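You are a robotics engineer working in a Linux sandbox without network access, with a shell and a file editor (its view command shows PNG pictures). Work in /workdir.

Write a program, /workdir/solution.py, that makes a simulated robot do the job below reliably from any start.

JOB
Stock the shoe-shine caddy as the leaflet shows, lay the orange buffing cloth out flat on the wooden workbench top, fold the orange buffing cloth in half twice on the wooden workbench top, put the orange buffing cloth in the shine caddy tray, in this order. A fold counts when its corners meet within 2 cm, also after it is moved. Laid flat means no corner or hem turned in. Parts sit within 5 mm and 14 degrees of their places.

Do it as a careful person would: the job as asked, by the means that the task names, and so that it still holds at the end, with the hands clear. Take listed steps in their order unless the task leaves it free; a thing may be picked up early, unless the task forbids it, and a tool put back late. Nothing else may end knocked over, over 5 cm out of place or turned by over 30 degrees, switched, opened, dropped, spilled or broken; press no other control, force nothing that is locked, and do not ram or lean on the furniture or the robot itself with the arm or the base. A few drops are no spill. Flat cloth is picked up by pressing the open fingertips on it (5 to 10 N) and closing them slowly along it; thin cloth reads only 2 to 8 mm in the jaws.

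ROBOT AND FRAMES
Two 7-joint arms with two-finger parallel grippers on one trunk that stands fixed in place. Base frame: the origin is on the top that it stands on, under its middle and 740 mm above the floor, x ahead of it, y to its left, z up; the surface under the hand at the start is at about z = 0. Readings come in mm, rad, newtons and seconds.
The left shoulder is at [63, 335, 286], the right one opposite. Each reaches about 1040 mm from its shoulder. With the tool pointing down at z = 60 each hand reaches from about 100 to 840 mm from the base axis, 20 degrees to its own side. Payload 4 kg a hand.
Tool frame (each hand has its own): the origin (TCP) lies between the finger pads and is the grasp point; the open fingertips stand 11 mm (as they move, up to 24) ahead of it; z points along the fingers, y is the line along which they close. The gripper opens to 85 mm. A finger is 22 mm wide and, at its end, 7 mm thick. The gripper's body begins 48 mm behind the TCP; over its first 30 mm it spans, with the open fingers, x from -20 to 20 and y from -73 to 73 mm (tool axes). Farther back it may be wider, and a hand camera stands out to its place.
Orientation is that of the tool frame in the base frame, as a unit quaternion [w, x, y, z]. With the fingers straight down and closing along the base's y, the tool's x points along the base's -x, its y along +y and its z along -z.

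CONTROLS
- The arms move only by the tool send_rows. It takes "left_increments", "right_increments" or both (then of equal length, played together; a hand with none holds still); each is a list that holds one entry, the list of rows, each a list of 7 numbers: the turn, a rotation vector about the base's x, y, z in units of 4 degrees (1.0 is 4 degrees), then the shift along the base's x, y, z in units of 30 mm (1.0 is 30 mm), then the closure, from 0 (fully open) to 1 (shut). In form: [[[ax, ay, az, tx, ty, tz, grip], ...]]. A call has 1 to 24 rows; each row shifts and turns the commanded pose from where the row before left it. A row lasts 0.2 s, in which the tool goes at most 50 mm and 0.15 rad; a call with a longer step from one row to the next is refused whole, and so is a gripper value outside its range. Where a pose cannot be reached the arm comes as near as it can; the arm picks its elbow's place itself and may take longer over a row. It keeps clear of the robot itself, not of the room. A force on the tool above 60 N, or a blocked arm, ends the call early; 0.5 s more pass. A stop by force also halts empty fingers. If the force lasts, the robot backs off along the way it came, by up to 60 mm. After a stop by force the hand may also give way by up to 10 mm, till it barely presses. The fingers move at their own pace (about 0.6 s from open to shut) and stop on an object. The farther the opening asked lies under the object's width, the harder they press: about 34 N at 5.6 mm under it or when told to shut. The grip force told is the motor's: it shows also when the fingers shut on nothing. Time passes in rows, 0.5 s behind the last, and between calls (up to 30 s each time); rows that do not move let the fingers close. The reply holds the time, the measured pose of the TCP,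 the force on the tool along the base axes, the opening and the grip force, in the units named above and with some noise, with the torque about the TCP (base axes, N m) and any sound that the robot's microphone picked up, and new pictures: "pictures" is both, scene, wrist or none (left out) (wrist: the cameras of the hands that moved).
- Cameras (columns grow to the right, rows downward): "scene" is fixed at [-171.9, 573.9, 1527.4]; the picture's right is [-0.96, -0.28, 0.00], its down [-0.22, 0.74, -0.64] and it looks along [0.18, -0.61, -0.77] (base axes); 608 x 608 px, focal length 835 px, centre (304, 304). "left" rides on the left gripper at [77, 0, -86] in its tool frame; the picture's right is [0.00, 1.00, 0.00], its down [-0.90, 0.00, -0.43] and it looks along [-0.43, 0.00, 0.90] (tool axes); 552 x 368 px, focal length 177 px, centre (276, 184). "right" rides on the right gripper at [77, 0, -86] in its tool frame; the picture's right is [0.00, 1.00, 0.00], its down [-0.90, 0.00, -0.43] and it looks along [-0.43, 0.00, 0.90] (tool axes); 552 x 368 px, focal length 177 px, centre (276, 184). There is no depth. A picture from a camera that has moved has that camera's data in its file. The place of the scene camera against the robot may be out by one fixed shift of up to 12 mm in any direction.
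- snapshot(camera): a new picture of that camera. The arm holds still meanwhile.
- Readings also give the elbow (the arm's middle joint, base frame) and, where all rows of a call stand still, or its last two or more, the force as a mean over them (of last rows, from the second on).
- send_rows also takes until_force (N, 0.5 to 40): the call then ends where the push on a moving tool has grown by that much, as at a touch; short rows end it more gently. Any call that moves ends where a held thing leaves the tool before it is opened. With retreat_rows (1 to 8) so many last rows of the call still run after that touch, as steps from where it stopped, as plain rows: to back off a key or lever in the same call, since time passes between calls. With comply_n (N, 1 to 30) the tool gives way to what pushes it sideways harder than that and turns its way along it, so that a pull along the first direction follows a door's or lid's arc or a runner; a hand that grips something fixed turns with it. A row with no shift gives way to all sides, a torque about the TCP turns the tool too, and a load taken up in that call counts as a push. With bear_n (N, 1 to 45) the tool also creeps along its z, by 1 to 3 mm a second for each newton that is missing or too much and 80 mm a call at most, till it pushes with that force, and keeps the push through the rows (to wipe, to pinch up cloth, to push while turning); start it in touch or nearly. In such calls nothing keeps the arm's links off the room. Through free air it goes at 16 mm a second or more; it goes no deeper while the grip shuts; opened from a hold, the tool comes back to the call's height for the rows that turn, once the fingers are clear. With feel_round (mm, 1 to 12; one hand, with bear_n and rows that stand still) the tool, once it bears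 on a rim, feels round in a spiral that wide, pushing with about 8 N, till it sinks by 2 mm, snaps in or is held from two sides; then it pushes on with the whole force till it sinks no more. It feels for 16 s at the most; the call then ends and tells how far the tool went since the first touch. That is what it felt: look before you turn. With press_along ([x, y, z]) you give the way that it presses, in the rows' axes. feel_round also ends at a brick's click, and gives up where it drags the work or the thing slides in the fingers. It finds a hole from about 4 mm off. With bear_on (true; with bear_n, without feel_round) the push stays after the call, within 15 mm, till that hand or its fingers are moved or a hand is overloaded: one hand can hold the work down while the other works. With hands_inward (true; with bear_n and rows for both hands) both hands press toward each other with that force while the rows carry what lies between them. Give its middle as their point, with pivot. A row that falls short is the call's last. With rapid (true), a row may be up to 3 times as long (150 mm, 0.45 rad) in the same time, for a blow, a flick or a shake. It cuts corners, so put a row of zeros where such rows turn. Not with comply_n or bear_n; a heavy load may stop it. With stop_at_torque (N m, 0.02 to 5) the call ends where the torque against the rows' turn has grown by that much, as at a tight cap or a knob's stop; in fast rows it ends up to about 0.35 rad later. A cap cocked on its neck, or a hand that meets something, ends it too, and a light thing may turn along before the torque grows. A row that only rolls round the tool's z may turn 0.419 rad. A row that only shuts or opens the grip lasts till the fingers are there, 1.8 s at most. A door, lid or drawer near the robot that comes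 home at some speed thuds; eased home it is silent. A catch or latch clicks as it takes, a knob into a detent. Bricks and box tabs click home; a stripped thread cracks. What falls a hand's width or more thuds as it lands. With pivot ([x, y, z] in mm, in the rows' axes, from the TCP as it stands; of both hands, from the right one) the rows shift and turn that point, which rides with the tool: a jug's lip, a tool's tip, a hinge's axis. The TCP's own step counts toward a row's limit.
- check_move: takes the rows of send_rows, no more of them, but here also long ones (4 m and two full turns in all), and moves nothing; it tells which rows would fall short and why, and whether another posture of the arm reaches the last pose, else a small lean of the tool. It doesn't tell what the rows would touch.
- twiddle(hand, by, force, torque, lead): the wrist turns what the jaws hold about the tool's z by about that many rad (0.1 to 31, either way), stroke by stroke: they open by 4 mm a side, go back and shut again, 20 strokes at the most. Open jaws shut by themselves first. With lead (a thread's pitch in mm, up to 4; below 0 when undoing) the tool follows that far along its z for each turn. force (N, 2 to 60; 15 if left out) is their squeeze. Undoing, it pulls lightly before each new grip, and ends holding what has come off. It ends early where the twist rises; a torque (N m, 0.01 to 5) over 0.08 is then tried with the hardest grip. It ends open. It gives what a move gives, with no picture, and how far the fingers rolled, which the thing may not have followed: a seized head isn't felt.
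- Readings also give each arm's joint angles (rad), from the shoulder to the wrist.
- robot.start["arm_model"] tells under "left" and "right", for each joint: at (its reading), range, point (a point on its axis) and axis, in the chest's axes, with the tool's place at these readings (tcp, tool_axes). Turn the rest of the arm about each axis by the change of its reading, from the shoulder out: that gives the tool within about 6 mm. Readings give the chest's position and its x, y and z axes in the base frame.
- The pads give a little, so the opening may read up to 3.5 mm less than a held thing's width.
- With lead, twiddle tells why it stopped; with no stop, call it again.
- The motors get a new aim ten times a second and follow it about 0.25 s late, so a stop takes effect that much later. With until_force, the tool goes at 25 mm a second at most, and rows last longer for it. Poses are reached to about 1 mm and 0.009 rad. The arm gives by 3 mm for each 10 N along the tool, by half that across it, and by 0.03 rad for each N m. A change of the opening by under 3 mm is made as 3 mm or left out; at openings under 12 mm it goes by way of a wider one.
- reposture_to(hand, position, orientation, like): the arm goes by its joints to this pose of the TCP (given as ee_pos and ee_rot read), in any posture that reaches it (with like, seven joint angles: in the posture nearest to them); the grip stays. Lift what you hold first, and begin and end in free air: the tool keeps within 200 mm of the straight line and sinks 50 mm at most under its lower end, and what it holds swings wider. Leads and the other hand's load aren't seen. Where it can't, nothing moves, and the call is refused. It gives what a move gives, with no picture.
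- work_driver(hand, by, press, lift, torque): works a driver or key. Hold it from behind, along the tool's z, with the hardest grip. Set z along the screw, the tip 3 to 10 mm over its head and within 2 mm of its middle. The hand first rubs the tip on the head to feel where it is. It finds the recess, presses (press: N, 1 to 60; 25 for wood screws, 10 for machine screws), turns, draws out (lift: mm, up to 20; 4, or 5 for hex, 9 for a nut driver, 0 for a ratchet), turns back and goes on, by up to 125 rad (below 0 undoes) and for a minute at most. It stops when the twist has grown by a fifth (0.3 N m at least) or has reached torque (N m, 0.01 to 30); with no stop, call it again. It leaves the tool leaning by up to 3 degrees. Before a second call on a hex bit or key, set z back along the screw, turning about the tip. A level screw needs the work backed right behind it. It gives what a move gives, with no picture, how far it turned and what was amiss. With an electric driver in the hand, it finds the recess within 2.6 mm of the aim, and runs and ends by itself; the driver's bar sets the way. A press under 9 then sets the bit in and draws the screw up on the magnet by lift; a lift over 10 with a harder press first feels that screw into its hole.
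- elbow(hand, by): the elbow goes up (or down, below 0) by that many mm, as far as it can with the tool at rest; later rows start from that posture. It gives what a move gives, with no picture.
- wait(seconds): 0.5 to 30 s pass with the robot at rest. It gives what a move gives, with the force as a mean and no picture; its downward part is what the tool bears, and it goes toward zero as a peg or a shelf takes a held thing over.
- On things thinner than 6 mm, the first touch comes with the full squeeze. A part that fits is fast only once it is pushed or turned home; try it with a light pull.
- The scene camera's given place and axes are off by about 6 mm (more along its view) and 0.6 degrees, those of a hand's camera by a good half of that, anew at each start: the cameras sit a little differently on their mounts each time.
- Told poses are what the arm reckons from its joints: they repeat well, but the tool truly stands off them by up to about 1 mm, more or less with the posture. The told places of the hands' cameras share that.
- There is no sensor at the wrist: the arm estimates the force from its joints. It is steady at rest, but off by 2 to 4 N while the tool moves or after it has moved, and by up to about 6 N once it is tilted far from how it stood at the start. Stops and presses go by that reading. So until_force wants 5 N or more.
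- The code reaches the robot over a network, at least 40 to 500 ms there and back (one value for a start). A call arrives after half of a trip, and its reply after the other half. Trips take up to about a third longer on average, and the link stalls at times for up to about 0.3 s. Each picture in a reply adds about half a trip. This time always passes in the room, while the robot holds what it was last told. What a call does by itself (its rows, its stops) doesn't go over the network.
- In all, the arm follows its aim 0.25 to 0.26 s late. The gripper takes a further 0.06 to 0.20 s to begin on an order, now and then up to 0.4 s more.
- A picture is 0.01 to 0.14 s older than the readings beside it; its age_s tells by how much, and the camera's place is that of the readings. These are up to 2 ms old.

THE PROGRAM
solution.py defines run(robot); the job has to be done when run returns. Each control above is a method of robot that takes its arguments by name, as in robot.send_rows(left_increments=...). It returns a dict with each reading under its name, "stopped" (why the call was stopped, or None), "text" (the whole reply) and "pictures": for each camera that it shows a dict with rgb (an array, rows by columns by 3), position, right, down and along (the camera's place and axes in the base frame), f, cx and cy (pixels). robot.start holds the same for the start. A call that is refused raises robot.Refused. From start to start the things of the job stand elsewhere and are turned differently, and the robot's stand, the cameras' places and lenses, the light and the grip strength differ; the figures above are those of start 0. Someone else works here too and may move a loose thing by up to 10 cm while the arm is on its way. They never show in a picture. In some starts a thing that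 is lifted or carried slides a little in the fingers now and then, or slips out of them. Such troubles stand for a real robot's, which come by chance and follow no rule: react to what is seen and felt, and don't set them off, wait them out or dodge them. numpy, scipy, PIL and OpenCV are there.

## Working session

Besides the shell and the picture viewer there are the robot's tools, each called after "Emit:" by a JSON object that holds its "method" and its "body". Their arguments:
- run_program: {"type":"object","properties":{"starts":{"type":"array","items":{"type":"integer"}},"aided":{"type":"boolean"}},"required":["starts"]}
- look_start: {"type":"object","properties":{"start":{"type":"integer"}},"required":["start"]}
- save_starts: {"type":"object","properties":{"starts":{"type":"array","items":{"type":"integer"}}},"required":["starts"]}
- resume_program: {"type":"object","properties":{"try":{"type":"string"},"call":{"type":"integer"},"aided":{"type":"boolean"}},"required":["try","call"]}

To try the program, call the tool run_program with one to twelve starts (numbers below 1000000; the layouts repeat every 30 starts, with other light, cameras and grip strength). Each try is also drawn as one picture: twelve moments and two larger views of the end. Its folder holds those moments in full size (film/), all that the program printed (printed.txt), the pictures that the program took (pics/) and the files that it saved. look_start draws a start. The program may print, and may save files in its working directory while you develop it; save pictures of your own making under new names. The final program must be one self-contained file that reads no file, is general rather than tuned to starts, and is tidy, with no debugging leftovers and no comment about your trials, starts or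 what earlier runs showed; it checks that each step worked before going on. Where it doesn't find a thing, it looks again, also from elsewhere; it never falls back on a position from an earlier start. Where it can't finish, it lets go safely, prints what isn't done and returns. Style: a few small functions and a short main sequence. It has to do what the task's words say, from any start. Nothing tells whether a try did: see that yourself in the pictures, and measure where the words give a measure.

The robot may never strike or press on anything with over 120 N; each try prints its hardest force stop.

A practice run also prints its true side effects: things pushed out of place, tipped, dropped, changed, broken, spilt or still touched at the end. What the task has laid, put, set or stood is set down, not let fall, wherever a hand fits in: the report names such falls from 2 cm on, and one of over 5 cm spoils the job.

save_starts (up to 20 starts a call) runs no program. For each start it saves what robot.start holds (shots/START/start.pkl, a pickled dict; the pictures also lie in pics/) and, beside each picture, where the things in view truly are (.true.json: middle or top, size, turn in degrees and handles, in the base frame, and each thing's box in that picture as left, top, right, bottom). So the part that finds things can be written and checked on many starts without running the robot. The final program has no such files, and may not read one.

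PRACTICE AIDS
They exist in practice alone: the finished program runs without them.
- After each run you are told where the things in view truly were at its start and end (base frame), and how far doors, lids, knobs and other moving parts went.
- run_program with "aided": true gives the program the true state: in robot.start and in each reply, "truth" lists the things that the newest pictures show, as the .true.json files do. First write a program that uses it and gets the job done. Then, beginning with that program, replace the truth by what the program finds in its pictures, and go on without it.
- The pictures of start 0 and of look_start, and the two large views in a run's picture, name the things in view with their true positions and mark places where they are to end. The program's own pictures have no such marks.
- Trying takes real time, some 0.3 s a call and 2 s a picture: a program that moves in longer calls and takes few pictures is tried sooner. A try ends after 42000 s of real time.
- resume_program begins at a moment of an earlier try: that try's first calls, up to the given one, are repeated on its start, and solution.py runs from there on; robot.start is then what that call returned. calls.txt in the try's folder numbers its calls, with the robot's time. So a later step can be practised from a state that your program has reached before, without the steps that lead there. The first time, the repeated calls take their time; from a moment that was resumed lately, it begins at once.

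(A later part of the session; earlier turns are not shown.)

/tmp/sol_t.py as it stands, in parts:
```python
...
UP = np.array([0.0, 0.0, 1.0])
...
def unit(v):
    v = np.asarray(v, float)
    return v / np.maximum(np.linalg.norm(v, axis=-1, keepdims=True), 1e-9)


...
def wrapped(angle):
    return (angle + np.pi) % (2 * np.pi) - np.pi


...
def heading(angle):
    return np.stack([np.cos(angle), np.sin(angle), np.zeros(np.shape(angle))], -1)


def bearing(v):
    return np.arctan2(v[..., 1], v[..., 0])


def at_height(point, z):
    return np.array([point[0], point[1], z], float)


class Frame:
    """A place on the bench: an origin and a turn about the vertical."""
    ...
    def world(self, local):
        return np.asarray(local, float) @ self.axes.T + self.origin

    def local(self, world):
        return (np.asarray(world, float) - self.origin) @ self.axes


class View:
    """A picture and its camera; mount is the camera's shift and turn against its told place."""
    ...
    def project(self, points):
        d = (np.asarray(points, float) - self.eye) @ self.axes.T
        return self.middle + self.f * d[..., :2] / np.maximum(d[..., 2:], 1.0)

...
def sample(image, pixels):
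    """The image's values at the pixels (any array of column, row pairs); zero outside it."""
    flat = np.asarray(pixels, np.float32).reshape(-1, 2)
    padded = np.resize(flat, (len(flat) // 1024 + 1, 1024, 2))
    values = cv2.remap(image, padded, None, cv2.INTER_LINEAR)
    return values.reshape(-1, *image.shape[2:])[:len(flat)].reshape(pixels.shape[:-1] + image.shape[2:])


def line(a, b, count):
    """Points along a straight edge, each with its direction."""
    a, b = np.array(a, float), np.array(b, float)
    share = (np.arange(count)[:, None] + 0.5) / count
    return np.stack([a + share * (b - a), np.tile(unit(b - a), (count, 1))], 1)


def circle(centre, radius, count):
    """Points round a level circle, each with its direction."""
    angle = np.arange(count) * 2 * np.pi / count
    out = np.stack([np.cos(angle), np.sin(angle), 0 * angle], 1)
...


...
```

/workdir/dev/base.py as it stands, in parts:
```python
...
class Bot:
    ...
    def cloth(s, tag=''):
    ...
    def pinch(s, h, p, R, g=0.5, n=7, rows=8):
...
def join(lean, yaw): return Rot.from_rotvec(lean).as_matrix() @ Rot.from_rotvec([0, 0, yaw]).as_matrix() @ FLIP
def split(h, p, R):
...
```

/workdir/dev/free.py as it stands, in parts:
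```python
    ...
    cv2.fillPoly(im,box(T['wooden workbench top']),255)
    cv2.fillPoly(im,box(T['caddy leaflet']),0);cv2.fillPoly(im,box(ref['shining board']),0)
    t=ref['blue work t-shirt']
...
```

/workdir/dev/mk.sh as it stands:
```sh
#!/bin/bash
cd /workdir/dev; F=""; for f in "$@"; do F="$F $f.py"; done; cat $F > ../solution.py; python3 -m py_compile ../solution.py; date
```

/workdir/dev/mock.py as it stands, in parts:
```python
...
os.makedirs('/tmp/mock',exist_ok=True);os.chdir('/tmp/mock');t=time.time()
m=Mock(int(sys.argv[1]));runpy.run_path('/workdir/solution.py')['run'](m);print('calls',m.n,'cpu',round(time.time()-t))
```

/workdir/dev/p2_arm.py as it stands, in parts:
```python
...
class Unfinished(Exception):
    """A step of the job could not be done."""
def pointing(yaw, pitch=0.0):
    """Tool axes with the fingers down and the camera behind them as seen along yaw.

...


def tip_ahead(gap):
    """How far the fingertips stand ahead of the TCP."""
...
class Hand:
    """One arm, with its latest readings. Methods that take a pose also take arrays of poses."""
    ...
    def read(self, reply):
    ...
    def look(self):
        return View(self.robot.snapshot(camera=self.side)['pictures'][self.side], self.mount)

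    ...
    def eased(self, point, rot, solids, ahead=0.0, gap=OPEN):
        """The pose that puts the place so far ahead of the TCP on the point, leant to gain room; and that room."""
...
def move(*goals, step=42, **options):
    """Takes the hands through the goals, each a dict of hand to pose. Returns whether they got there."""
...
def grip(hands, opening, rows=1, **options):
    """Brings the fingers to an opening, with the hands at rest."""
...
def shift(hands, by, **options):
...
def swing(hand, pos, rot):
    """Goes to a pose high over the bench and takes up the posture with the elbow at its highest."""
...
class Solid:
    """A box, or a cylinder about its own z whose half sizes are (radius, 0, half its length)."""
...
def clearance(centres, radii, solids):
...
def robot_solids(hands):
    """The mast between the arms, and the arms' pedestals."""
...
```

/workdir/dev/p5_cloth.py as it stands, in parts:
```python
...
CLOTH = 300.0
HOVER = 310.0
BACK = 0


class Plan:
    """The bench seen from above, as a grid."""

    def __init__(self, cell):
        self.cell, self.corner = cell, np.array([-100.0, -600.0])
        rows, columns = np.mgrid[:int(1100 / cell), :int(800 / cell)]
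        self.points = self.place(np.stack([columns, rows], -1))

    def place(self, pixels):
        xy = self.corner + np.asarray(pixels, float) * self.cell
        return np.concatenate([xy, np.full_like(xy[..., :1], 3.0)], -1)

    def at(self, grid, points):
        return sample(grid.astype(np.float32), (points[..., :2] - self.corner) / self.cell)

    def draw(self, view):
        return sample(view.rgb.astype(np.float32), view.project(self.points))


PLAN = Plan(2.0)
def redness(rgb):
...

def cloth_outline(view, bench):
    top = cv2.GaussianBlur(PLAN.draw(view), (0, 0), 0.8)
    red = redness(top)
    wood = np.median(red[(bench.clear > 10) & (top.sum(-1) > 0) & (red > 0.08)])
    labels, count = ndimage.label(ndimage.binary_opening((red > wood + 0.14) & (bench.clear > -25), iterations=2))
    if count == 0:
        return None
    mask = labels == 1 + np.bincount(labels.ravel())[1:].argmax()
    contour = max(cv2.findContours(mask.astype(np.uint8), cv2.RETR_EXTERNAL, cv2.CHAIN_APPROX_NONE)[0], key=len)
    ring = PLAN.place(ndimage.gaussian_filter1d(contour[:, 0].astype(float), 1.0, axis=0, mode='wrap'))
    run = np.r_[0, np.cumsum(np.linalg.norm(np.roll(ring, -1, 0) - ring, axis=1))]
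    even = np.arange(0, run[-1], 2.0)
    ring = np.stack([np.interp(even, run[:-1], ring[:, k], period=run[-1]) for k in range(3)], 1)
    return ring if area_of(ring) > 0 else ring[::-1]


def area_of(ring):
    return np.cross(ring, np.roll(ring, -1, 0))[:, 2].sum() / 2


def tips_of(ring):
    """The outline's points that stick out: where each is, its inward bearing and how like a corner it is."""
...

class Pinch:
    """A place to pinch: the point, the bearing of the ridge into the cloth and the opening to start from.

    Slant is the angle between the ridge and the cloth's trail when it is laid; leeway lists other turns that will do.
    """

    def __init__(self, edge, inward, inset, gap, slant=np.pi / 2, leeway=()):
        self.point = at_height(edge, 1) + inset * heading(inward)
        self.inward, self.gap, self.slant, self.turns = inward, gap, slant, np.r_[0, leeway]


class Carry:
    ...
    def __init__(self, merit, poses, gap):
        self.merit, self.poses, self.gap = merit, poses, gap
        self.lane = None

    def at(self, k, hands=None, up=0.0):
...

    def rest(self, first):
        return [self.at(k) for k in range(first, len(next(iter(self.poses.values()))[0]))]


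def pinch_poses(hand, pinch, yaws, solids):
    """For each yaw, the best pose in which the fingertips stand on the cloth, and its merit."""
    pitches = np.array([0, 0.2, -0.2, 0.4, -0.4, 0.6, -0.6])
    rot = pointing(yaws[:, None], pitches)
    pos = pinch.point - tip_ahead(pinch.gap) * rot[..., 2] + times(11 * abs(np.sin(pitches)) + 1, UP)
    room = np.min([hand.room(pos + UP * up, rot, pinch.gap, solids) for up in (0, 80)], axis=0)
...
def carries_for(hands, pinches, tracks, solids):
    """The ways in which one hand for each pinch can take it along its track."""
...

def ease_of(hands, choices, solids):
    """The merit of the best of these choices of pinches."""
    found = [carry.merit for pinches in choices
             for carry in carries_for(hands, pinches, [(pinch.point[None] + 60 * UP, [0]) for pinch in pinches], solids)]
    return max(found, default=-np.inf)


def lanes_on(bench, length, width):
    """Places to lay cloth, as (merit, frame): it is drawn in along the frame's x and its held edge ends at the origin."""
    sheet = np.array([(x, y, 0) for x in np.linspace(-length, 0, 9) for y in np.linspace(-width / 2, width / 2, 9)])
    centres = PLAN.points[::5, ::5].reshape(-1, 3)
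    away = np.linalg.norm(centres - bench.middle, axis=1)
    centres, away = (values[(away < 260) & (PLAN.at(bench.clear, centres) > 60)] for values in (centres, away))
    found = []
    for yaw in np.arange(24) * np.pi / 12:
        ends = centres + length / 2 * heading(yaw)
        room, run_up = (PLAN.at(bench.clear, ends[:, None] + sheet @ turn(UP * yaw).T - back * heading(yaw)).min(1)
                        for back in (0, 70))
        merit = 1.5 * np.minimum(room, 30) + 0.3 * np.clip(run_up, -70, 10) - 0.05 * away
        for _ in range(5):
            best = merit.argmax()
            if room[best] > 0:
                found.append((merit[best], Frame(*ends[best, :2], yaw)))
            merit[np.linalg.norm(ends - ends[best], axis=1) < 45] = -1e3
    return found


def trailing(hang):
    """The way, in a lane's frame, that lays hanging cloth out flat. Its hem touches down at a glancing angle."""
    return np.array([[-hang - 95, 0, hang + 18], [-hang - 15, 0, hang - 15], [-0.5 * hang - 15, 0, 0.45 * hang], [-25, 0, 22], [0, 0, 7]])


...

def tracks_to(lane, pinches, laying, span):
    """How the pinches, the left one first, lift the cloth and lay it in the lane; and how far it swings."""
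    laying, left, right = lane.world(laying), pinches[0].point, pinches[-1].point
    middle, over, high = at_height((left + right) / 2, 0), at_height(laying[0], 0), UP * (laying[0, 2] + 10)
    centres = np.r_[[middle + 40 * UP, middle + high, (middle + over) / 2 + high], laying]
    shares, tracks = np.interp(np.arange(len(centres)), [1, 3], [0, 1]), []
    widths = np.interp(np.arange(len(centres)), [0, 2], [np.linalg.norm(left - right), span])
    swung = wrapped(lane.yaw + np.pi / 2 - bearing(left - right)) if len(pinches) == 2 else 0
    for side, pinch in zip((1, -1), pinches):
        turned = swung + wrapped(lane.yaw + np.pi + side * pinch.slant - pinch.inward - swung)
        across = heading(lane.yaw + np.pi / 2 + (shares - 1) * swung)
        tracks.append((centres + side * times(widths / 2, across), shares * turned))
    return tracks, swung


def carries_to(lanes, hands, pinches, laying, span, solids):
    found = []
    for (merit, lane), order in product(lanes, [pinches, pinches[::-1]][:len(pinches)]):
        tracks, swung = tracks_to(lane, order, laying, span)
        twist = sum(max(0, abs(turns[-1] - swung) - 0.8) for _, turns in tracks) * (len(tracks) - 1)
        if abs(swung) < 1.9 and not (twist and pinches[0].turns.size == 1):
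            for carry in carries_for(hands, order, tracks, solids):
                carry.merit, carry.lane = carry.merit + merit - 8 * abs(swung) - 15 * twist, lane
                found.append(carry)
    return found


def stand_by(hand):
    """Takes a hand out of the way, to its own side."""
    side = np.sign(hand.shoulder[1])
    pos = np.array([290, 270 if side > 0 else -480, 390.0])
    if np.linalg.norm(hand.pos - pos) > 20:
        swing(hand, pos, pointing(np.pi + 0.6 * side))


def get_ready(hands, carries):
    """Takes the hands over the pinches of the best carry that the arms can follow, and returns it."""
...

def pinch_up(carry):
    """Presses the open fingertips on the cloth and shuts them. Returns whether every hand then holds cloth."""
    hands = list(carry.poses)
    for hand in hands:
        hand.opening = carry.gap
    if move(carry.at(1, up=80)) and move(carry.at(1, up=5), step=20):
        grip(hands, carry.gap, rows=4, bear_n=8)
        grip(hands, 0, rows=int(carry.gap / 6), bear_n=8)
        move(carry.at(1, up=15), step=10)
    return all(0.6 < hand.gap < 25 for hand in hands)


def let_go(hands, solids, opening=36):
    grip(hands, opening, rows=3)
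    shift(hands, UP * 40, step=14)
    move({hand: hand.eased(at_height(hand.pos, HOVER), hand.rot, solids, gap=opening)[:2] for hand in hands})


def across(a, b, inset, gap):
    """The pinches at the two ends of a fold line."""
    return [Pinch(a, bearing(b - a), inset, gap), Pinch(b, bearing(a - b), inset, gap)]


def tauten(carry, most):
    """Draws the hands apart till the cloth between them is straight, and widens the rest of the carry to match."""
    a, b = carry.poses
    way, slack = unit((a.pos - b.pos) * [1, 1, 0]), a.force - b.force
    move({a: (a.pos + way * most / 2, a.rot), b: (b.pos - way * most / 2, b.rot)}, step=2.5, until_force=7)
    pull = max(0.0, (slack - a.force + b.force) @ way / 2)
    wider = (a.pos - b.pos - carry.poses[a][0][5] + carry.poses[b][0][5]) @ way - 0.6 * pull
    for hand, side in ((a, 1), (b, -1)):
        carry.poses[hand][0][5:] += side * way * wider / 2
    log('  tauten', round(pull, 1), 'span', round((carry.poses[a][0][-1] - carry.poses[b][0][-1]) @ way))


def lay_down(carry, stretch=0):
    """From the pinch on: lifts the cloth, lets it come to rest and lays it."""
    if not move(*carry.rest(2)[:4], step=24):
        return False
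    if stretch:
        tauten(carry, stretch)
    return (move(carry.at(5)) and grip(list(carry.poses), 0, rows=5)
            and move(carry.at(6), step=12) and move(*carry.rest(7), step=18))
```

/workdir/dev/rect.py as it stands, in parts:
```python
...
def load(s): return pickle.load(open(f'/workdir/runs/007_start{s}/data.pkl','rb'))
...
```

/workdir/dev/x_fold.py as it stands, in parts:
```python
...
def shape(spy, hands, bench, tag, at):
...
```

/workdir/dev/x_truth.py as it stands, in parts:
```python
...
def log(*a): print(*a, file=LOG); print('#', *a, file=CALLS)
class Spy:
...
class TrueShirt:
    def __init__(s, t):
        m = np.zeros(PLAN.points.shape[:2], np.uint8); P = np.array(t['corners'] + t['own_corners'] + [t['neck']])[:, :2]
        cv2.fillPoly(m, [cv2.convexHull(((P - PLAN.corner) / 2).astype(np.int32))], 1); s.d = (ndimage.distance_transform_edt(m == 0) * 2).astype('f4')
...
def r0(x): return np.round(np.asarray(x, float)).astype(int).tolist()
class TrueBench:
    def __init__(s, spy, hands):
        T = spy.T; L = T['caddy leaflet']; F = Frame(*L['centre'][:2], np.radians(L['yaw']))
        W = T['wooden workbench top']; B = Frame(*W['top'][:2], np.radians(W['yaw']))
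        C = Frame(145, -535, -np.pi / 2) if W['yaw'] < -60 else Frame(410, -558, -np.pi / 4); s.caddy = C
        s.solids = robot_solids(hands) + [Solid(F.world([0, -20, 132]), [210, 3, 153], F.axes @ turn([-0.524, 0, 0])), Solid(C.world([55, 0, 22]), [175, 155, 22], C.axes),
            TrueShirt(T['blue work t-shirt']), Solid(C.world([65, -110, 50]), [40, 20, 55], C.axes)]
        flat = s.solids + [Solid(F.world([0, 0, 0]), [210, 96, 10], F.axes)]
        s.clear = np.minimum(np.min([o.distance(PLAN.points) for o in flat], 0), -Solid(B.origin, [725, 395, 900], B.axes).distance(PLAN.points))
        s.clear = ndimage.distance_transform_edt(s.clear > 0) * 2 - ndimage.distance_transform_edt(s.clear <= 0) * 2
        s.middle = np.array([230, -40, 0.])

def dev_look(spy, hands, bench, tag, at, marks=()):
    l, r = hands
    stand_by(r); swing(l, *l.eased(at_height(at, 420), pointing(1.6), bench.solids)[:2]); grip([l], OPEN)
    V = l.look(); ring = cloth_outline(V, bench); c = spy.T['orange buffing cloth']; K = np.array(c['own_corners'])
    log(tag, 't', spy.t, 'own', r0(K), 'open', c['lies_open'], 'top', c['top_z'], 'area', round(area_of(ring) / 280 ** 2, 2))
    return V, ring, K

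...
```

View /workdir/view/a.jpg

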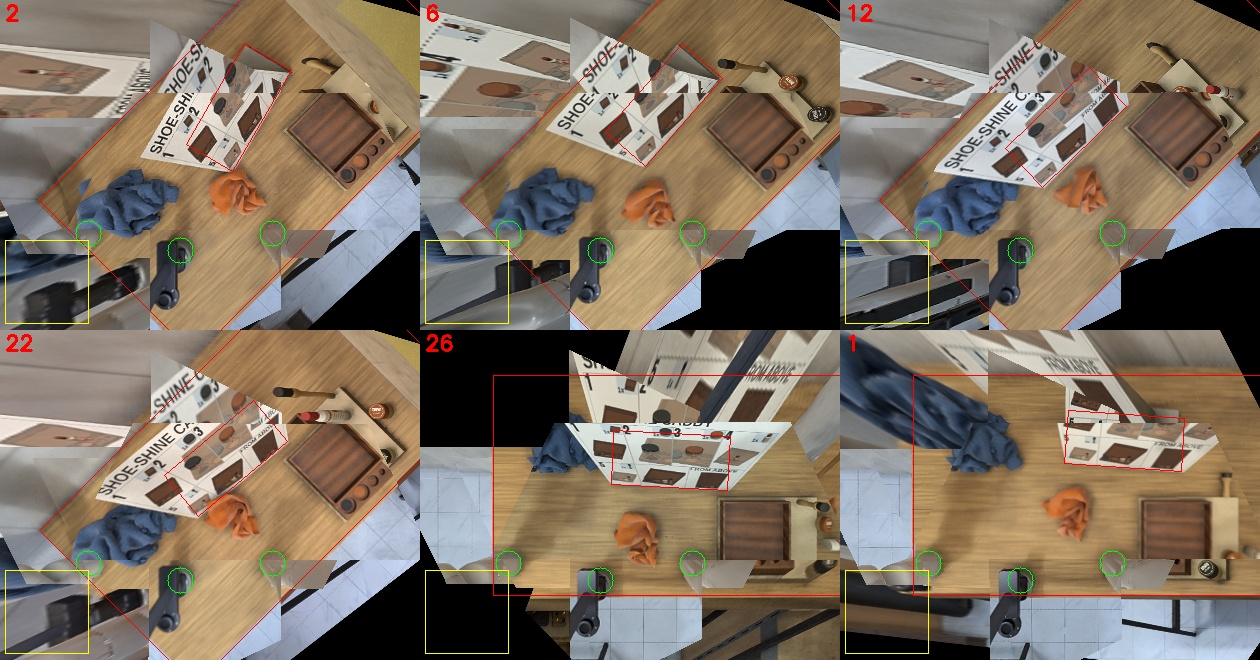

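```bash
cd /workdir
cp dev/p5_cloth.py dev/old_p5b.py
python3 - <<'EOF'
s=open('/workdir/dev/p5_cloth.py').read()
head='''

# ---------------------------------------------------------------- seeing the cloth

CLOTH = 300.0
HOVER = 310.0


''' + s[s.index('class Plan:'):s.index('def cloth_outline')] + '''def cloth_outline(view, bench):
    """The largest orange patch on the bench, as evenly spaced points that run anticlockwise round it."""
    red = redness(cv2.GaussianBlur(PLAN.draw(view), (0, 0), 0.8))
    labels, count = ndimage.label(ndimage.binary_opening((red > bench.wood + 0.15) & (bench.clear > -25), iterations=2))
    sizes = np.bincount(labels.ravel())[1:] * PLAN.cell ** 2
    if count == 0 or sizes.max() < 0.05 * CLOTH ** 2:
        return None
    mask = (labels == 1 + sizes.argmax()).astype(np.uint8)
    contour = max(cv2.findContours(mask, cv2.RETR_EXTERNAL, cv2.CHAIN_APPROX_NONE)[0], key=len)
    ring = PLAN.place(ndimage.gaussian_filter1d(contour[:, 0].astype(float), 1.0, axis=0, mode='wrap'))
    run = np.r_[0, np.cumsum(np.linalg.norm(np.roll(ring, -1, 0) - ring, axis=1))]
    even = np.arange(0, run[-1], 2.0)
    ring = np.stack([np.interp(even, run[:-1], ring[:, k], period=run[-1]) for k in range(3)], 1)
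    return ring if area_of(ring) > 0 else ring[::-1]


''' + s[s.index('def area_of'):s.index('class Pinch')] + '''def side_of(ring, a, b, reach):
    """The straight line, as a point and a direction, that the outline follows from near a to near b."""
    way = unit(b - a)
    share, off = (ring - a) @ way / np.linalg.norm(b - a), (ring - a) @ np.cross(UP, way)
    near = ring[(abs(off) < reach) & (abs(share - 0.5) < 0.42)]
    if len(near) < 15:
        return a, way
    return near.mean(0), np.linalg.svd(near - near.mean(0), full_matrices=False)[2][0]


class Sheet:
    """The cloth's outline, with the four-sided figure that fits it and how far the two differ."""

    def __init__(self, ring):
        corners = np.array([at_height(p, 3) for p in cv2.boxPoints(cv2.minAreaRect(ring[:, :2].astype(np.float32)))])
        corners = corners if area_of(corners) > 0 else corners[::-1]
        for reach in (30, 14, 8):
            sides = [side_of(ring, corners[k - 1], corners[k], reach) for k in range(4)]
            corners = np.array([p + d * np.cross(q - p, e)[2] / (np.cross(d, e)[2] + 1e-9)
                                for (p, d), (q, e) in zip(sides, sides[1:] + sides[:1])])
        edges = np.roll(corners, -1, 0) - corners
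        self.ring, self.corners, self.middle = ring, corners, ring.mean(0)
        self.share, self.sides = area_of(ring) / CLOTH ** 2, np.linalg.norm(edges, axis=1)
        self.blunt = np.linalg.norm(ring - corners[:, None], axis=-1).min(1).max()
        self.ragged = abs(np.cross(unit(edges), ring[:, None] - corners)[..., 2]).min(1).max()

    def is_flat(self, slack=1.0):
        return (self.share > 1 - 0.06 * slack and self.sides.min() > CLOTH - 20 * slack
                and max(self.blunt, self.ragged) < 9 * slack)

    def edge(self, way):
        """The two ends of the side that faces that way."""
        k = ((self.corners + np.roll(self.corners, -1, 0)) @ way).argmax()
        return self.corners[[k, (k + 1) % 4]]


def find_cloth(hands, bench, guess):
    """Looks down on the cloth from over its middle."""
    left, right = hands
    stand_by(left)
    others = [bench.middle + [0, y, 0] for y in (0, -200, 200)]
    for _ in range(6):
        point = at_height(guess, 440)
        swing(right, *right.eased(point, pointing(bearing(point - right.shoulder) + np.pi), bench.solids)[:2])
        ring = cloth_outline(right.look(), bench)
        if ring is not None and np.linalg.norm((ring.mean(0) - point)[:2]) < 60:
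            return Sheet(ring)
        if ring is None and not others:
            break
        guess = others.pop(0) if ring is None else ring.mean(0)
    raise Unfinished('the cloth is not to be seen')


# ---------------------------------------------------------------- carrying the cloth

'''
mid=s[s.index('class Pinch'):s.index('def trailing')]
tail='''def trailing(hang, drag=0):
    """The way, in a lane's frame, that lays hanging cloth out flat. Its hem touches down at a glancing angle."""
    path = [[-hang - 95, 0, hang + 18], [-hang - 15, 0, hang - 15], [-0.5 * hang - 15, 0, 0.45 * hang], [-25, 0, 22]]
    return np.r_[np.subtract(path, [drag, 0, 0]), [[0, 0, 7]]]


''' + s[s.index('def tracks_to'):s.index('def carries_to')] + '''def carries_to(lanes, hands, pinches, laying, span, solids):
    found = []
    for (merit, lane), order in product(lanes, [pinches, pinches[::-1]][:len(pinches)]):
        tracks, swung = tracks_to(lane, order, laying, span)
        twist = sum(max(0, abs(turns[-1] - swung) - 0.8) for _, turns in tracks) * (len(tracks) - 1)
        if abs(swung) < 1.9:
            for carry in carries_for(hands, order, tracks, solids):
                carry.merit, carry.lane = carry.merit + merit - 8 * abs(swung) - 15 * twist, lane
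                found.append(carry)
    return found


''' + s[s.index('def stand_by'):s.index('def let_go')] + '''def let_go(hands, solids, opening=36):
    grip(hands, opening, rows=3)
    shift(hands, UP * 40, step=14)
    move({hand: hand.eased(at_height(hand.pos, HOVER), hand.rot, solids, gap=opening)[:2] for hand in hands})


def tauten(carry, slack):
    """Draws the hands apart till the cloth between them is straight, and widens the rest of the carry to match."""
    a, b = carry.poses
    way, before = unit((a.pos - b.pos) * [1, 1, 0]), a.force - b.force
    move({a: (a.pos + way * slack / 2, a.rot), b: (b.pos - way * slack / 2, b.rot)}, step=2.5, until_force=7)
    pull = max(0.0, (before - a.force + b.force) @ way / 2)
    carry.widen((a.pos - b.pos - carry.at(5)[a][0] + carry.at(5)[b][0]) @ way - 0.6 * pull, 5)


def lay_down(carry, solids, slack=0):
    """From the pinch on: lifts the cloth, lets it come to rest, lays it and lets go. Returns whether it stayed in hand."""
    hands = list(carry.poses)
    done = all(holds_cloth(hand) for hand in hands) and move(*carry.rest(2)[:4], step=24)
    if done and slack:
        tauten(carry, slack)
    done = (done and move(carry.at(5)) and grip(hands, 0, rows=5)
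            and move(carry.at(6), step=12) and move(*carry.rest(7), step=18))
    if not done and any(holds_cloth(hand) and hand.pos[2] > 70 for hand in hands):
        move(carry.rest(2)[-2], carry.rest(2)[-1], step=24)
    let_go(hands, solids)
    return done


# ---------------------------------------------------------------- spreading, folding and putting away

def fold_line(corners, way):
    """The pinches at the two ends of the line along which a flat cloth is folded, to be laid along that way."""
    k = ((corners + np.roll(corners, -1, 0)) @ way).argmax()
    ahead_right, ahead_left, back_left, back_right = np.roll(corners, -k, 0)
    back = FOLD_BIAS * unit(back_left + back_right - ahead_left - ahead_right)
    left, right = (ahead_left + back_left) / 2 + back, (ahead_right + back_right) / 2 + back
    return [Pinch(left, bearing(right - left), 14, 36), Pinch(right, bearing(left - right), 14, 36)]


def spreading_lanes(hands, bench):
    """The lanes in which the whole cloth has room, and in which both hands can then reach a fold line."""
    found = []
    for merit, lane in lanes_on(bench, CLOTH + 6, CLOTH + 6):
        corners = lane.world(CLOTH / 2 * np.array([[0, -1, 0], [0, 1, 0], [-2, 1, 0], [-2, -1, 0]]))
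        ease = ease_of(hands, [fold_line(corners, way) for way in lane.axes.T[:2]], bench.solids)
        found.append((merit + 0.4 * ease, Frame(*lane.world([-17, 0, 0])[:2], lane.yaw)))
    return [lane for lane in sorted(found, key=lambda lane: -lane[0])[:24] if lane[0] > -np.inf]


def spreads_for(hands, bench, lanes, tips, last):
    """The ways to hang the cloth up by two tips, best by two next corners, that were not the last ones held."""
    def worth(pair):
        span = np.linalg.norm(pair[0][0] - pair[1][0])
        again = sum(np.linalg.norm((tip[0] - point)[:2]) < 60 for tip in pair for point in last)
        return pair[0][2] + pair[1][2] + min(span, 270) / 150 - max(span - 320, 0) / 50 - 0.4 * again ** 2

    found = []
    for pair in sorted(combinations(tips, 2), key=worth, reverse=True)[:5]:
        pinches = [Pinch(point, inward, 24, 44, np.pi / 4, (-0.5, 0.5)) for point, inward, _ in pair]
        span = np.linalg.norm(pinches[0].point - pinches[1].point)
        if span > 120 and not (found and 100 * worth(pair) + 230 < max(carry.merit for carry in found)):
            for carry in carries_to(lanes, hands, pinches, trailing(280), 250, bench.solids):
                carry.merit, carry.slack, carry.worth = carry.merit + 100 * worth(pair), 295 - min(span, 238), worth(pair)
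                carry.widen(min(span, 238) - 250, 3)
                found.append(carry)
    return found


def drags_for(hands, bench, tips):
    """The ways to lift a heap by one tip and trail it out."""
    path = np.array([[-390, 0, 390], [-350, 0, 350], [-210, 0, 200], [-30, 0, 25], [0, 0, 7]])
    lanes, found = sorted(lanes_on(bench, 400, 200), key=lambda lane: -lane[0])[:16], []
    for point, inward, likeness in sorted(tips, key=lambda tip: -tip[2])[:3]:
        for carry in carries_to(lanes, hands, [Pinch(point, inward, 26, 44, 0, (-0.8, 0.8))], path, 0, bench.solids):
            carry.merit += 100 * likeness + 40 * abs(np.sin(carry.lane.yaw))
            found.append(carry)
    return found


def tug(hands, bench, a, b):
    """Sets the shut fingertips on two corners and strokes outward, which draws the pleats between them out."""
    for inset in (38, 60, 85):
        spots = [Pinch(p, bearing(q - p), inset, 0, leeway=np.array([1, -1, 2]) * np.pi / 4) for p, q in ((a, b), (b, a))]
        carry = get_ready(hands, touches_for(hands, spots, bench.solids))
        if carry:
            pair = list(carry.poses)
            for hand in pair:
                hand.opening = 0
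            if move(carry.at(1, up=60)) and move(carry.at(1, up=4), step=20):
                grip(pair, 0, rows=4, bear_n=6)
                move({hand: (hand.pos - 16 * heading(spot.inward), hand.rot) for hand, spot in zip(pair, spots)},
                     step=2.5, bear_n=6)
            shift(pair, UP * 30, step=8)
            move(carry.at(0))
            return


def flatten(hands, bench, sheet):
    """Spreads and smooths the cloth till its outline is that of the whole square."""
    lanes, last, smoothed = spreading_lanes(hands, bench), [], False
    for _ in range(14):
        note('flat', sheet)
        if smoothed and sheet.is_flat():
            return sheet
        smoothed, place = not smoothed and sheet.is_flat(2.5), sheet.middle
        if smoothed:
            for ends in sorted([sheet.corners[::2], sheet.corners[1::2]], key=lambda ends: np.linalg.norm(ends[0] - ends[1])):
                tug(hands, bench, *ends)
        else:
            tips = tips_of(sheet.ring)
            spreads = spreads_for(hands, bench, lanes, tips, last) if sheet.share > 0.29 else []
            carry = get_ready(hands, [carry for carry in spreads if carry.worth > 1.8])
            carry = carry or get_ready(hands, drags_for(hands, bench, tips))
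            if not carry:
                raise Unfinished('no edge of the cloth is within reach')
            pinch_up(carry)
            note('carry', carry)
            lay_down(carry, bench.solids, carry.slack)
            last = [pos for pos, _ in carry.at(-1).values()] if len(carry.poses) == 2 else []
            place = carry.lane.world([-CLOTH / 2, 0, 0])
        sheet = find_cloth(hands, bench, place)
    raise Unfinished('the cloth does not lie flat')


def fold_once(hands, bench, sheet):
    """Lifts the cloth by its middle line and lays it doubled. Returns the lane in which it lies."""
    found, right = [], hands[1:]
    for merit, lane in lanes_on(bench, CLOTH / 2, CLOTH + 6):
        ease = ease_of(right, [[Pinch(lane.world([-68, 0, 0]), lane.yaw, 0, 50)]], bench.solids)
        pinches = fold_line(sheet.corners, lane.axes[:, 0])
        span = np.linalg.norm(pinches[0].point - pinches[1].point)
        if ease > -np.inf and abs(wrapped(lane.yaw + np.pi / 2 - bearing(pinches[0].point - pinches[1].point))) < 1:
            found += carries_to([(merit + ease, lane)], hands, pinches, trailing(134, DRAG1), span, bench.solids)
    carry = get_ready(hands, found)
    if carry:
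        pinch_up(carry)
        note('carry', carry)
        lay_down(carry, bench.solids)
    return carry and carry.lane


def reach_of_ends(hand, bench, along):
    """How far the strip's two ends lie from the fingertips, ahead and back along it."""
    ring = cloth_outline(hand.look(), bench)
    if ring is None:
        return 0, 0
    ring = ring - hand.pos - tip_ahead(hand.gap) * hand.rot[:, 2]
    ends = (ring @ along)[abs(ring @ np.cross(UP, along)) < 30]
    return (np.percentile(ends, 85), -np.percentile(ends, 15)) if len(ends) else (0, 0)


def fold_again(hands, bench, sheet, to_crease):
    """Raises a ridge through both layers across the strip's middle, lifts it and lays it. Returns the lane."""
    hand, crease, hems = hands[1], sheet.edge(to_crease), sheet.edge(-to_crease)
    along, middle = unit(crease[1] - crease[0] + hems[0] - hems[1]), 0.45 * crease.mean(0) + 0.55 * hems.mean(0)
    lanes = [(merit + ease_of([hand], [[Pinch(lane.origin, lane.yaw + np.pi / 2, 0, 56)]], bench.solids), lane)
             for merit, lane in lanes_on(bench, CLOTH / 2 + DRAG2, CLOTH / 2 + 20)]
    carry = get_ready(hands, [carry for side in (1, -1) for carry in carries_to(
        [lane for lane in lanes if lane[0] > -np.inf], [hand], [Pinch(middle, bearing(along) + side * np.pi / 2, 0, 50)],
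        trailing(120, DRAG2), 0, bench.solids)])
    if not carry:
        return None
    for tries in range(3):
        pinch_up(carry)
        ahead, back = reach_of_ends(hand, bench, along)
        note('ridge', carry, ahead, back)
        if tries == 2 or (hand.gap > 3.7 and abs(ahead - back) < 7):
            break
        move(carry.at(1, up=7), step=10)
        grip([hand], 40, rows=3)
        carry.gap = 40
        carry.poses[hand][0][1:3] += along * np.clip((ahead - back) / 2, -15, 15)
    hang = np.clip((ahead + back) / 2, 85, 130)
    carry.poses[hand][0][5:] += (trailing(hang, DRAG2) - trailing(120, DRAG2)) @ carry.lane.axes.T
    lay_down(carry, bench.solids)
    return carry.lane


def put_in_tray(hands, bench, sheet, to_crease):
    """Takes the folded cloth by its last crease and draws it over the tray's rim onto the tray's floor."""
    hand, crease = hands[1], sheet.edge(to_crease)
    along = bearing(crease[1] - crease[0])
    point = crease.mean(0) + 20 * heading(along + np.pi / 2)
    path = np.array([[-255, 0, 188], [-175, 0, 142], [-95, 0, 100], [-45, 0, 52], [0, 0, 27]])
    tray, found = bench.caddy.world([0, 36, 0]), []
    for yaw in bench.caddy.yaw + np.array([0, np.pi, -np.pi / 2]):
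        lane = Frame(*(tray + 66 * heading(yaw))[:2], yaw)
        room = clearance(lane.world([[x, y, 110] for x in (-270, -220) for y in (-70, 0, 70)]), 0, bench.solids)
        for side in (0, np.pi):
            found += carries_to([(min(room, 40), lane)], [hand], [Pinch(point, along + side, 0, 56)], path, 0, bench.solids)
    carry = get_ready(hands, found)
    if not carry:
        raise Unfinished('the hand cannot take the cloth to the tray')
    pinch_up(carry)
    note('carry', carry)
    return lay_down(carry, bench.solids)
'''
mid=mid.replace("        self.lane = None\n","        self.lane, self.slack, self.worth = None, 0, 0\n").replace('''    def rest(self, first):
        return [self.at(k) for k in range(first, len(next(iter(self.poses.values()))[0]))]
''','''    def rest(self, first):
        return [self.at(k) for k in range(first, len(next(iter(self.poses.values()))[0]))]

    def widen(self, by, first):
        (a, _), (b, _) = self.poses.values()
        step = unit((a - b)[first:] * [1, 1, 0]) * by / 2
        a[first:] += step
        b[first:] -= step
''')
mid=mid[:mid.index('def ease_of')]+'''def touches_for(hands, pinches, solids):
    return carries_for(hands, pinches, [(pinch.point[None] + 60 * UP, [0]) for pinch in pinches], solids)


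def ease_of(hands, choices, solids):
    """The merit of the best of these choices of pinches."""
    return max([carry.merit for pinches in choices for carry in touches_for(hands, pinches, solids)], default=-np.inf)


'''+mid[mid.index('def lanes_on'):]
tail=tail.replace('''def pinch_up(carry):
    """Presses the open fingertips on the cloth and shuts them. Returns whether every hand then holds cloth."""''','''def holds_cloth(hand):
    return hand.opening == 0 and 0.6 < hand.gap < 25


def pinch_up(carry):
    """Presses the open fingertips on the cloth, shuts them and lifts a little."""''').replace("    return all(0.6 < hand.gap < 25 for hand in hands)\n","")
open('/workdir/dev/p5_cloth.py','w').write(head.replace("HOVER = 310.0\n","HOVER = 310.0\nFOLD_BIAS, DRAG1, DRAG2 = 4.0, 40, 50\n")+mid+tail)
EOF
cat > dev/x_run.py <<'EOF'

SPY = []; NPIC = [0]
def spread_of(K): return round(max(np.linalg.norm(a - b) for a, b in combinations(K, 2)))
def note(tag, x, *more):
    spy = SPY[0]; c = spy.T['orange buffing cloth']; K = np.array(c['own_corners'], float)
    if isinstance(x, Carry):
        hs = list(x.poses); log(f'  {tag} t{spy.t:.0f}', ''.join(h.side[0] for h in hs), 'lane', r0(x.lane.origin[:2]), r0(np.degrees(x.lane.yaw)), 'm', round(x.merit), 'w', round(x.worth, 1), 'gaps', [h.gap for h in hs], r0(more))
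        if tag == 'ridge': t = hs[0].pos + 24 * hs[0].rot[:, 2]; log('    true ends', r0((K - t) @ hs[0].rot[:, 1]), r0((K - t) @ hs[0].rot[:, 0]))
        return
    NPIC[0] += 1; V = View(spy.last['pictures']['right']); ctr = x.middle; n = 260; k = 1.9 if x.share > 0.35 or tag == 'flat' else 1.0
    I, J = np.meshgrid(np.arange(n), np.arange(n)); X = np.stack([ctr[0] + (n / 2 - J) * k, ctr[1] + (n / 2 - I) * k, I * 0 + ctr[2]], -1)
    im = sample(V.rgb, V.project(X))[:, :, ::-1].copy(); px = lambda p: (int(round(n / 2 - (p[1] - ctr[1]) / k)), int(round(n / 2 - (p[0] - ctr[0]) / k)))
    for i, q in enumerate(K): cv2.circle(im, px(q), 2, (255, 0, 0), -1)
    for q in x.corners: cv2.circle(im, px(np.clip(q, -2e3, 2e3)), 2, (0, 255, 0), -1)
    cv2.imwrite(f'top_{NPIC[0]:02d}{tag}.png', im)
    t = f'{NPIC[0]} {tag} t{spy.t:.0f} share {x.share:.2f} sides {r0(x.sides)} blunt {x.blunt:.0f} rag {x.ragged:.0f} | open {c["lies_open"]} top {c["top_z"]:.0f}'
    if tag == 'flat': log(t, r0(np.linalg.norm(K - np.roll(K, -1, 0), axis=1)))
    else: L = more[0].local(K); o = np.lexsort([L[:, 2], L[:, 1] > L[:, 1].mean()] if tag == 'f1' else [L[:, 2]]); log(t, r0(L[o]), 'spread', spread_of(K) if tag != 'f1' else [spread_of(L[o[:2]]), spread_of(L[o[2:]])])
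def begin(robot):
    spy = Spy(robot); SPY.append(spy); hands = [Hand(spy, s) for s in ('left', 'right')]
    move({h: h.eased(at_height(h.pos, 380), h.rot, robot_solids(hands))[:2] for h in hands})
    stand_by(hands[0]); hands[0].look(); r = hands[1]; swing(r, np.array([230, -100, 440.]), pointing(4.0)); V = r.look(); bench = TrueBench(spy, hands); del bench.solids[6]
    C = bench.caddy; bench.solids += [Solid(C.world([55, 0, 6]), [175, 155, 6], C.axes), Solid(C.world([0, -107, 22]), [112, 39, 22], C.axes)] + [Solid(C.world([u, 36, 22]), [3.5, 110, 22], C.axes) for u in (-108.5, 108.5)] + [Solid(C.world([0, 142.5, 22]), [112, 3.5, 22], C.axes)]
    top = PLAN.draw(V); red = redness(top); bench.wood = np.median(red[(bench.clear > 10) & (top.sum(-1) > 0) & (red > 0.08)])
    return spy, hands, bench
def tray_look(hands, bench):
    r = hands[1]; T = bench.caddy.world([0, 36, 18]); swing(r, *r.eased(T + [30, -30, 300], pointing(2.2), bench.solids)[:2]); r.look()
    s = Sheet(bench.caddy.world([[x, y, 20] for x, y in [(-99, -63), (99, -63), (99, 135), (-99, 135)]])); note('f3', s, bench.caddy)
def run(robot):
    spy, hands, bench = begin(robot)
    try:
        sheet = flatten(hands, bench, find_cloth(hands, bench, bench.middle))
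        lane = fold_once(hands, bench, sheet); sheet = find_cloth(hands, bench, lane.world([-70, 0, 0])); note('f1', sheet, lane)
        lane = fold_again(hands, bench, sheet, lane.axes[:, 0]); sheet = find_cloth(hands, bench, lane.world([-60, 0, 0])); note('f2', sheet, lane)
        put_in_tray(hands, bench, sheet, lane.axes[:, 0]); tray_look(hands, bench)
    except Exception:
        import traceback; log(traceback.format_exc()[-400:])
EOF
sed -i 's/^def dev_look/def _dev_look/' dev/x_truth.py; python3 - <<'EOF'
s=open('/workdir/dev/x_truth.py').read();print(s[s.index('s.solids = robot'):][:420])
EOF
echo '#!/bin/bash
cd /workdir/dev; ./mk.sh p0_head p1_view p2_arm p5_cloth x_truth x_run' > dev/mkc.sh; chmod +x dev/mkc.sh; dev/mkc.sh; grep -n "def robot_solids" -A5 dev/p2_arm.py | tail -4
```

```text
s.solids = robot_solids(hands) + [Solid(F.world([0, -20, 132]), [210, 3, 153], F.axes @ turn([-0.524, 0, 0])), Solid(C.world([55, 0, 22]), [175, 155, 22], C.axes),
            TrueShirt(T['blue work t-shirt']), Solid(C.world([65, -110, 50]), [40, 20, 55], C.axes)]
        flat = s.solids + [Solid(F.world([0, 0, 0]), [210, 96, 10], F.axes)]
        s.clear = np.minimum(np.min([o.distance(PLAN.points) for o in flat], 0
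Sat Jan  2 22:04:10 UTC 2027
200-    """The mast between the arms, and the arms' pedestals."""
201-    mast = [Solid([0, 0, 48], [50, 0, 48]), Solid([-18, 0, 106], [88, 30, 16]),
202-            Solid([-106, 0, 500], [20, 0, 410], turn([0, -0.265, 0]))]
203-    return mast + [Solid(at_height(hand.shoulder, 170), [48, 0, 170]) for hand in hands]
```

```bash
cd /workdir && cat > dev/t_mock.py <<'EOF'
# smoke test with a scripted cloth: python3 dev/t_mock.py START
import sys
s=open('/workdir/solution.py').read()+'''
_find=find_cloth;_n=[0];_L=[None];_lay=lay_down
def lay_down(c,*a):
    _L[0]=c.lane;return _lay(c,*a)
def _box(a,b,w):
    C=_L[0].world([[a,-w,3],[b,-w,3],[b,w,3],[a,w,3]]);return Sheet(np.concatenate([np.linspace(C[k-1],C[k],120,endpoint=False) for k in range(4)]))
def find_cloth(h,b,g):
    import time;s=_find(h,b,b.middle+[0,-100,0]);_n[0]+=1;n=_n[0];print(n,round(time.process_time()))
    return s if n==1 else _box(-260,0,80) if n==2 else _box(-283,17,150) if n in(3,4) else _box(-130,12,150) if n==5 else _box(-125,20,72)
'''
open('/tmp/sol_t.py','w').write(s)
exec(open('/workdir/dev/mock.py').read().replace('/workdir/solution.py','/tmp/sol_t.py'))
print(open('/tmp/mock/log.txt').read())
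EOF
python3 dev/t_mock.py 1 | cut -c1-170
```

```text
1 2
2 7
3 12
4 12
5 15
6 18
calls 121 cpu 19
1 flat t4 share 0.23 sides [138, 116, 165, 197] blunt 26 rag 26 | open 0.23 top 70 [92, 154, 104, 103]
  carry t11 l lane [230, -240] 270 m 216 w 0 gaps [3] []
2 flat t23 share 0.46 sides [160, 260, 160, 260] blunt 0 rag 0 | open 0.23 top 70 [92, 154, 104, 103]
  carry t30 rl lane [104, -226] 225 m 674 w 4.7 gaps [3, 3] []
3 flat t41 share 1.00 sides [300, 300, 300, 300] blunt 0 rag 0 | open 0.23 top 70 [92, 154, 104, 103]
4 flat t59 share 1.00 sides [300, 300, 300, 300] blunt 0 rag 0 | open 0.23 top 70 [92, 154, 104, 103]
  carry t66 rl lane [187, -133] 225 m 193 w 0 gaps [3, 3] []
5 f1 t76 share 0.47 sides [300, 142, 300, 142] blunt 0 rag 0 | open 0.23 top 70 [[-1, 12, 1], [-104, 11, 2], [89, 27, 11], [-47, 98, 1]] spread [103, 154]
  ridge t82 r lane [159, 31] 135 m 148 w 0 gaps [3] [149, -16]
    true ends [12, 27, 98, 11] [-65, -155, -19, 38]
  ridge t89 r lane [159, 31] 135 m 148 w 0 gaps [3] [134, -1]
    true ends [-3, 12, 83, -4] [-65, -155, -19, 38]
  ridge t96 r lane [159, 31] 135 m 148 w 0 gaps [3] [119, 13]
    true ends [-18, -3, 68, -19] [-65, -155, -19, 38]
6 f2 t105 share 0.23 sides [145, 144, 145, 144] blunt 0 rag 0 | open 0.23 top 70 [[-147, 95, 1], [-234, 49, 1], [-146, -8, 2], [-162, 185, 11]] spread 194
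  carry t111 r lane [115, -535] -180 m 73 w 0 gaps [3] []
7 f3 t121 share 0.44 sides [198, 198, 198, 198] blunt 17 rag 0 | open 0.23 top 70 [[-394, 51, 1], [-366, 145, 1], [-468, 123, 2], [-320, -2, 11]] spread 194
```

```bash
cd /workdir && cat dev/t_cal.py; python3 - <<'EOF'
import pickle,numpy as np
M=pickle.load(open('/workdir/dev/mounts.pkl','rb'))
for s,m in M.items():
    st=pickle.load(open(f'/workdir/shots/{s}/start.pkl','rb'));print(s,round(st['pictures']['right']['f'],3),np.round(m,4) if not isinstance(m,dict) else {k:np.round(v,4).tolist() for k,v in m.items()})
EOF
```

```text
import sys;sys.path.insert(0,'/workdir/dev')
from rect import load
for f in('p0_head','p1_view'): exec(open(f'/workdir/dev/{f}.py').read())
SS=[1,2,3,6,12,14,16,18,20,22,23,26]
def finger_edges(g=42.6,t=7,tip=11,w=11):
    return np.concatenate([line(np.array(a)*[1,s,1],np.array(b)*[1,s,1],n) for s in(1,-1) for a,b,n in
      (((w,g+1,tip),(w,g+t-1,tip),8),((w-2,g,tip),(2-w,g,tip),12),((-w,g,tip-2),(-w,g,-22),20),((w,g+t,tip-1),(w,g+t,tip-6),5))])
def caddy_edges(g):
    u1,u2,u3,u4,v,r1,r3,r4,rd,zt,zf,vw,wt=g
    E=[circle([u,v,zt],r,n) for u,r,n in((u1,r1,36),(u2,r1,36),(u3,r3,28),(u4,r4,20))]+[circle([u,v,zf],rd,30) for u in(u1,u2)]
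    E+=[line([-105,-146,zt],[105,-146,zt],20),line([112,-140,zt],[112,vw-5,zt],8),line([112,vw+5,44],[112,140,44],16),line([-100,vw,44],[100,vw,44],16),line([-100,vw+wt,44],[100,vw+wt,44],16),line([112-wt,vw+12,44],[112-wt,130,44],16)]
    return np.concatenate(E)
G0=np.array([-74,-10.5,43.9,86.8,-110.5,27.8,18.8,10.8,19.8,28,19,-74.8,7.])
GS=[];M={}
for s in SS:
    D,T=load(s);R=[d for d in D if d['side']=='right']
    bright=np.percentile([d['pic']['rgb'] for d in R[:5]],100,axis=0)
    d=R[2];E=placed(finger_edges(),d['rot'],d['pos'])
    out=lambda x:[(drawn_in(View(d['pic'],np.r_[x,0,0,0]),E),np.ones(len(E)))]
    img=edge_image(bright)
    x,q=max((fit_edges(out,g,[5,5,5],[img],[6,4,3,2,2]) for g in product((-4,4),(-4,4),(0,))),key=lambda r:r[1])
    V=[d for d in R if d['tag'][:5] in('wells','parts')]
    c=T['wooden shine caddy'];F=Frame(*c['centre'][:2],np.radians(c['yaw']))
    def out2(p):
        F2=Frame(F.origin[0]+p[6],F.origin[1]+p[7],F.yaw+p[8])
        E2=placed(caddy_edges(p[9:]),F2.axes,F2.origin);o=[]
        for v in V:
            e=drawn_in(View(v['pic'],p[:6]),E2);o.append((e,(e[:,0,1]<205)&(e[:,0,1]>5)&(e[:,0,0]>5)&(e[:,0,0]<546)))
        return o+[(drawn_in(View(d['pic'],p[:6]),E),np.ones(len(E)))]
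    p,q2=fit_edges(out2,np.r_[x,0,0,0,0,0,0,G0],np.r_[3,3,3,.008,.008,.008,.5,.5,.002,np.ones(13)*.7],[edge_image(v['pic']['rgb']) for v in V]+[img],[5,4,3,3,2,2,1.5])
    print(s,x.round(1),round(q,2),'|',p[:3].round(1),np.degrees(p[3:6]).round(2),p[6:8].round(1),round(q2,2));GS.append(p[9:]);M[s]=p[:6]
print(np.median(GS,0).round(1));print(np.std(GS,0).round(1))
import pickle;pickle.dump(M,open('/workdir/dev/mounts.pkl','wb'))
1 176.6 [-2.5618e+00  3.1487e+00  1.3952e+00 -2.6000e-03  2.5000e-03  2.0000e-04]
2 176.6 [-5.6690e-01 -1.1378e+00 -5.1645e+00 -2.0000e-03  3.9000e-03 -9.0000e-04]
3 176.6 [-2.4617e+00 -2.4328e+00  7.0734e+00  9.0000e-04  4.3000e-03  2.2000e-03]
6 176.6 [ 1.4334e+00 -3.5523e+00  7.8706e+00  4.3000e-03 -8.1000e-03 -1.6000e-03]
12 176.6 [-2.1146e+00  6.9900e-01  3.7179e+00  3.8000e-03  4.1000e-03 -3.4000e-03]
14 176.6 [-1.2620e-01  5.1644e+00 -3.2520e-01 -2.0000e-03  6.6000e-03  1.3000e-03]
16 176.6 [-2.4014e+00 -1.5079e+00  3.5297e+00 -4.0000e-03  1.9000e-03  1.2000e-03]
18 176.6 [-2.5033e+00 -2.1078e+00  6.1002e+00  4.5000e-03 -5.7000e-03 -1.7000e-03]
20 176.6 [ 1.1752e+00 -4.2030e-01  5.5184e+00 -7.0000e-04 -4.2000e-03  6.0000e-04]
22 176.6 [ 1.6253e+00 -1.1228e+00  1.0466e+00 -2.8000e-03  1.0000e-03  2.7000e-03]
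23 176.6 [-2.0665 -1.1799 -1.8109 -0.007   0.0023  0.0023]
26 176.6 [-1.2082e+00 -4.5460e-01 -3.2810e-01  3.6000e-03 -6.0000e-04 -6.0000e-04]
```

```bash
cd /workdir && python3 - <<'EOF'
import pickle,numpy as np,sys
sys.path.insert(0,'/workdir/dev');from rect import load
M=pickle.load(open('/workdir/dev/mounts.pkl','rb'))
tab=[[*load(s)[1]['caddy leaflet']['centre'][:2],*np.round(m,4).tolist()] for s,m in M.items()]
s=open('/workdir/dev/x_run.py').read()
s=s.replace("def begin(robot):",f"MOUNTS = np.array({tab})\ndef begin(robot):").replace("    C = bench.caddy; bench.solids","    r.mount = MOUNTS[np.linalg.norm(MOUNTS[:, :2] - spy.T['caddy leaflet']['centre'][:2], axis=1).argmin(), 2:]\n    C = bench.caddy; bench.solids")
open('/workdir/dev/x_run.py','w').write(s)
EOF
dev/mkc.sh; python3 dev/t_mock.py 3 | tail -3 | cut -c1-150
cat > dev/res.sh <<'EOF'
#!/bin/bash
# res.sh NNN [scale] [grep] : logs and top views (one row a start) of a run
cd /workdir; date; for d in $(ls -d runs/$1_* | sort -t t -k3 -n); do echo "== $d"; grep -E "${3:-.}" $d/log.txt | cut -c1-190; done
python3 - $1 ${2:-0.6} <<'PY'
import sys,glob,cv2,numpy as np
rows=[]
for d in sorted(glob.glob(f'runs/{sys.argv[1]}_*'),key=lambda d:int(d.split('start')[1])):
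    ims=[cv2.imread(f) for f in sorted(glob.glob(d+'/top_*.png'))][-11:]
    if not ims: continue
    h=max(i.shape[0] for i in ims);r=np.hstack([np.pad(i,((0,h-i.shape[0]),(0,2),(0,0))) for i in ims]);cv2.putText(r,d.split('start')[1],(4,26),0,1,(0,255,0),2);rows.append(r)
W=max(r.shape[1] for r in rows);M=np.vstack([np.pad(r,((0,2),(0,W-r.shape[1]),(0,0))) for r in rows]);k=float(sys.argv[2])
cv2.imwrite('view/a.jpg',cv2.resize(M,None,fx=k,fy=k,interpolation=cv2.INTER_AREA),[1,88])
PY
EOF
```

```text
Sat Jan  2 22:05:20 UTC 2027
  carry t119 r lane [181, -469] 90 m 72 w 0 gaps [3] []
7 f3 t129 share 0.44 sides [198, 198, 198, 198] blunt 17 rag 0 | open 0.22 top 59 [[-367, 64, 1], [-365, 170, 1], [-432, 152, 2], [-319, 8, 11]] sprea
```

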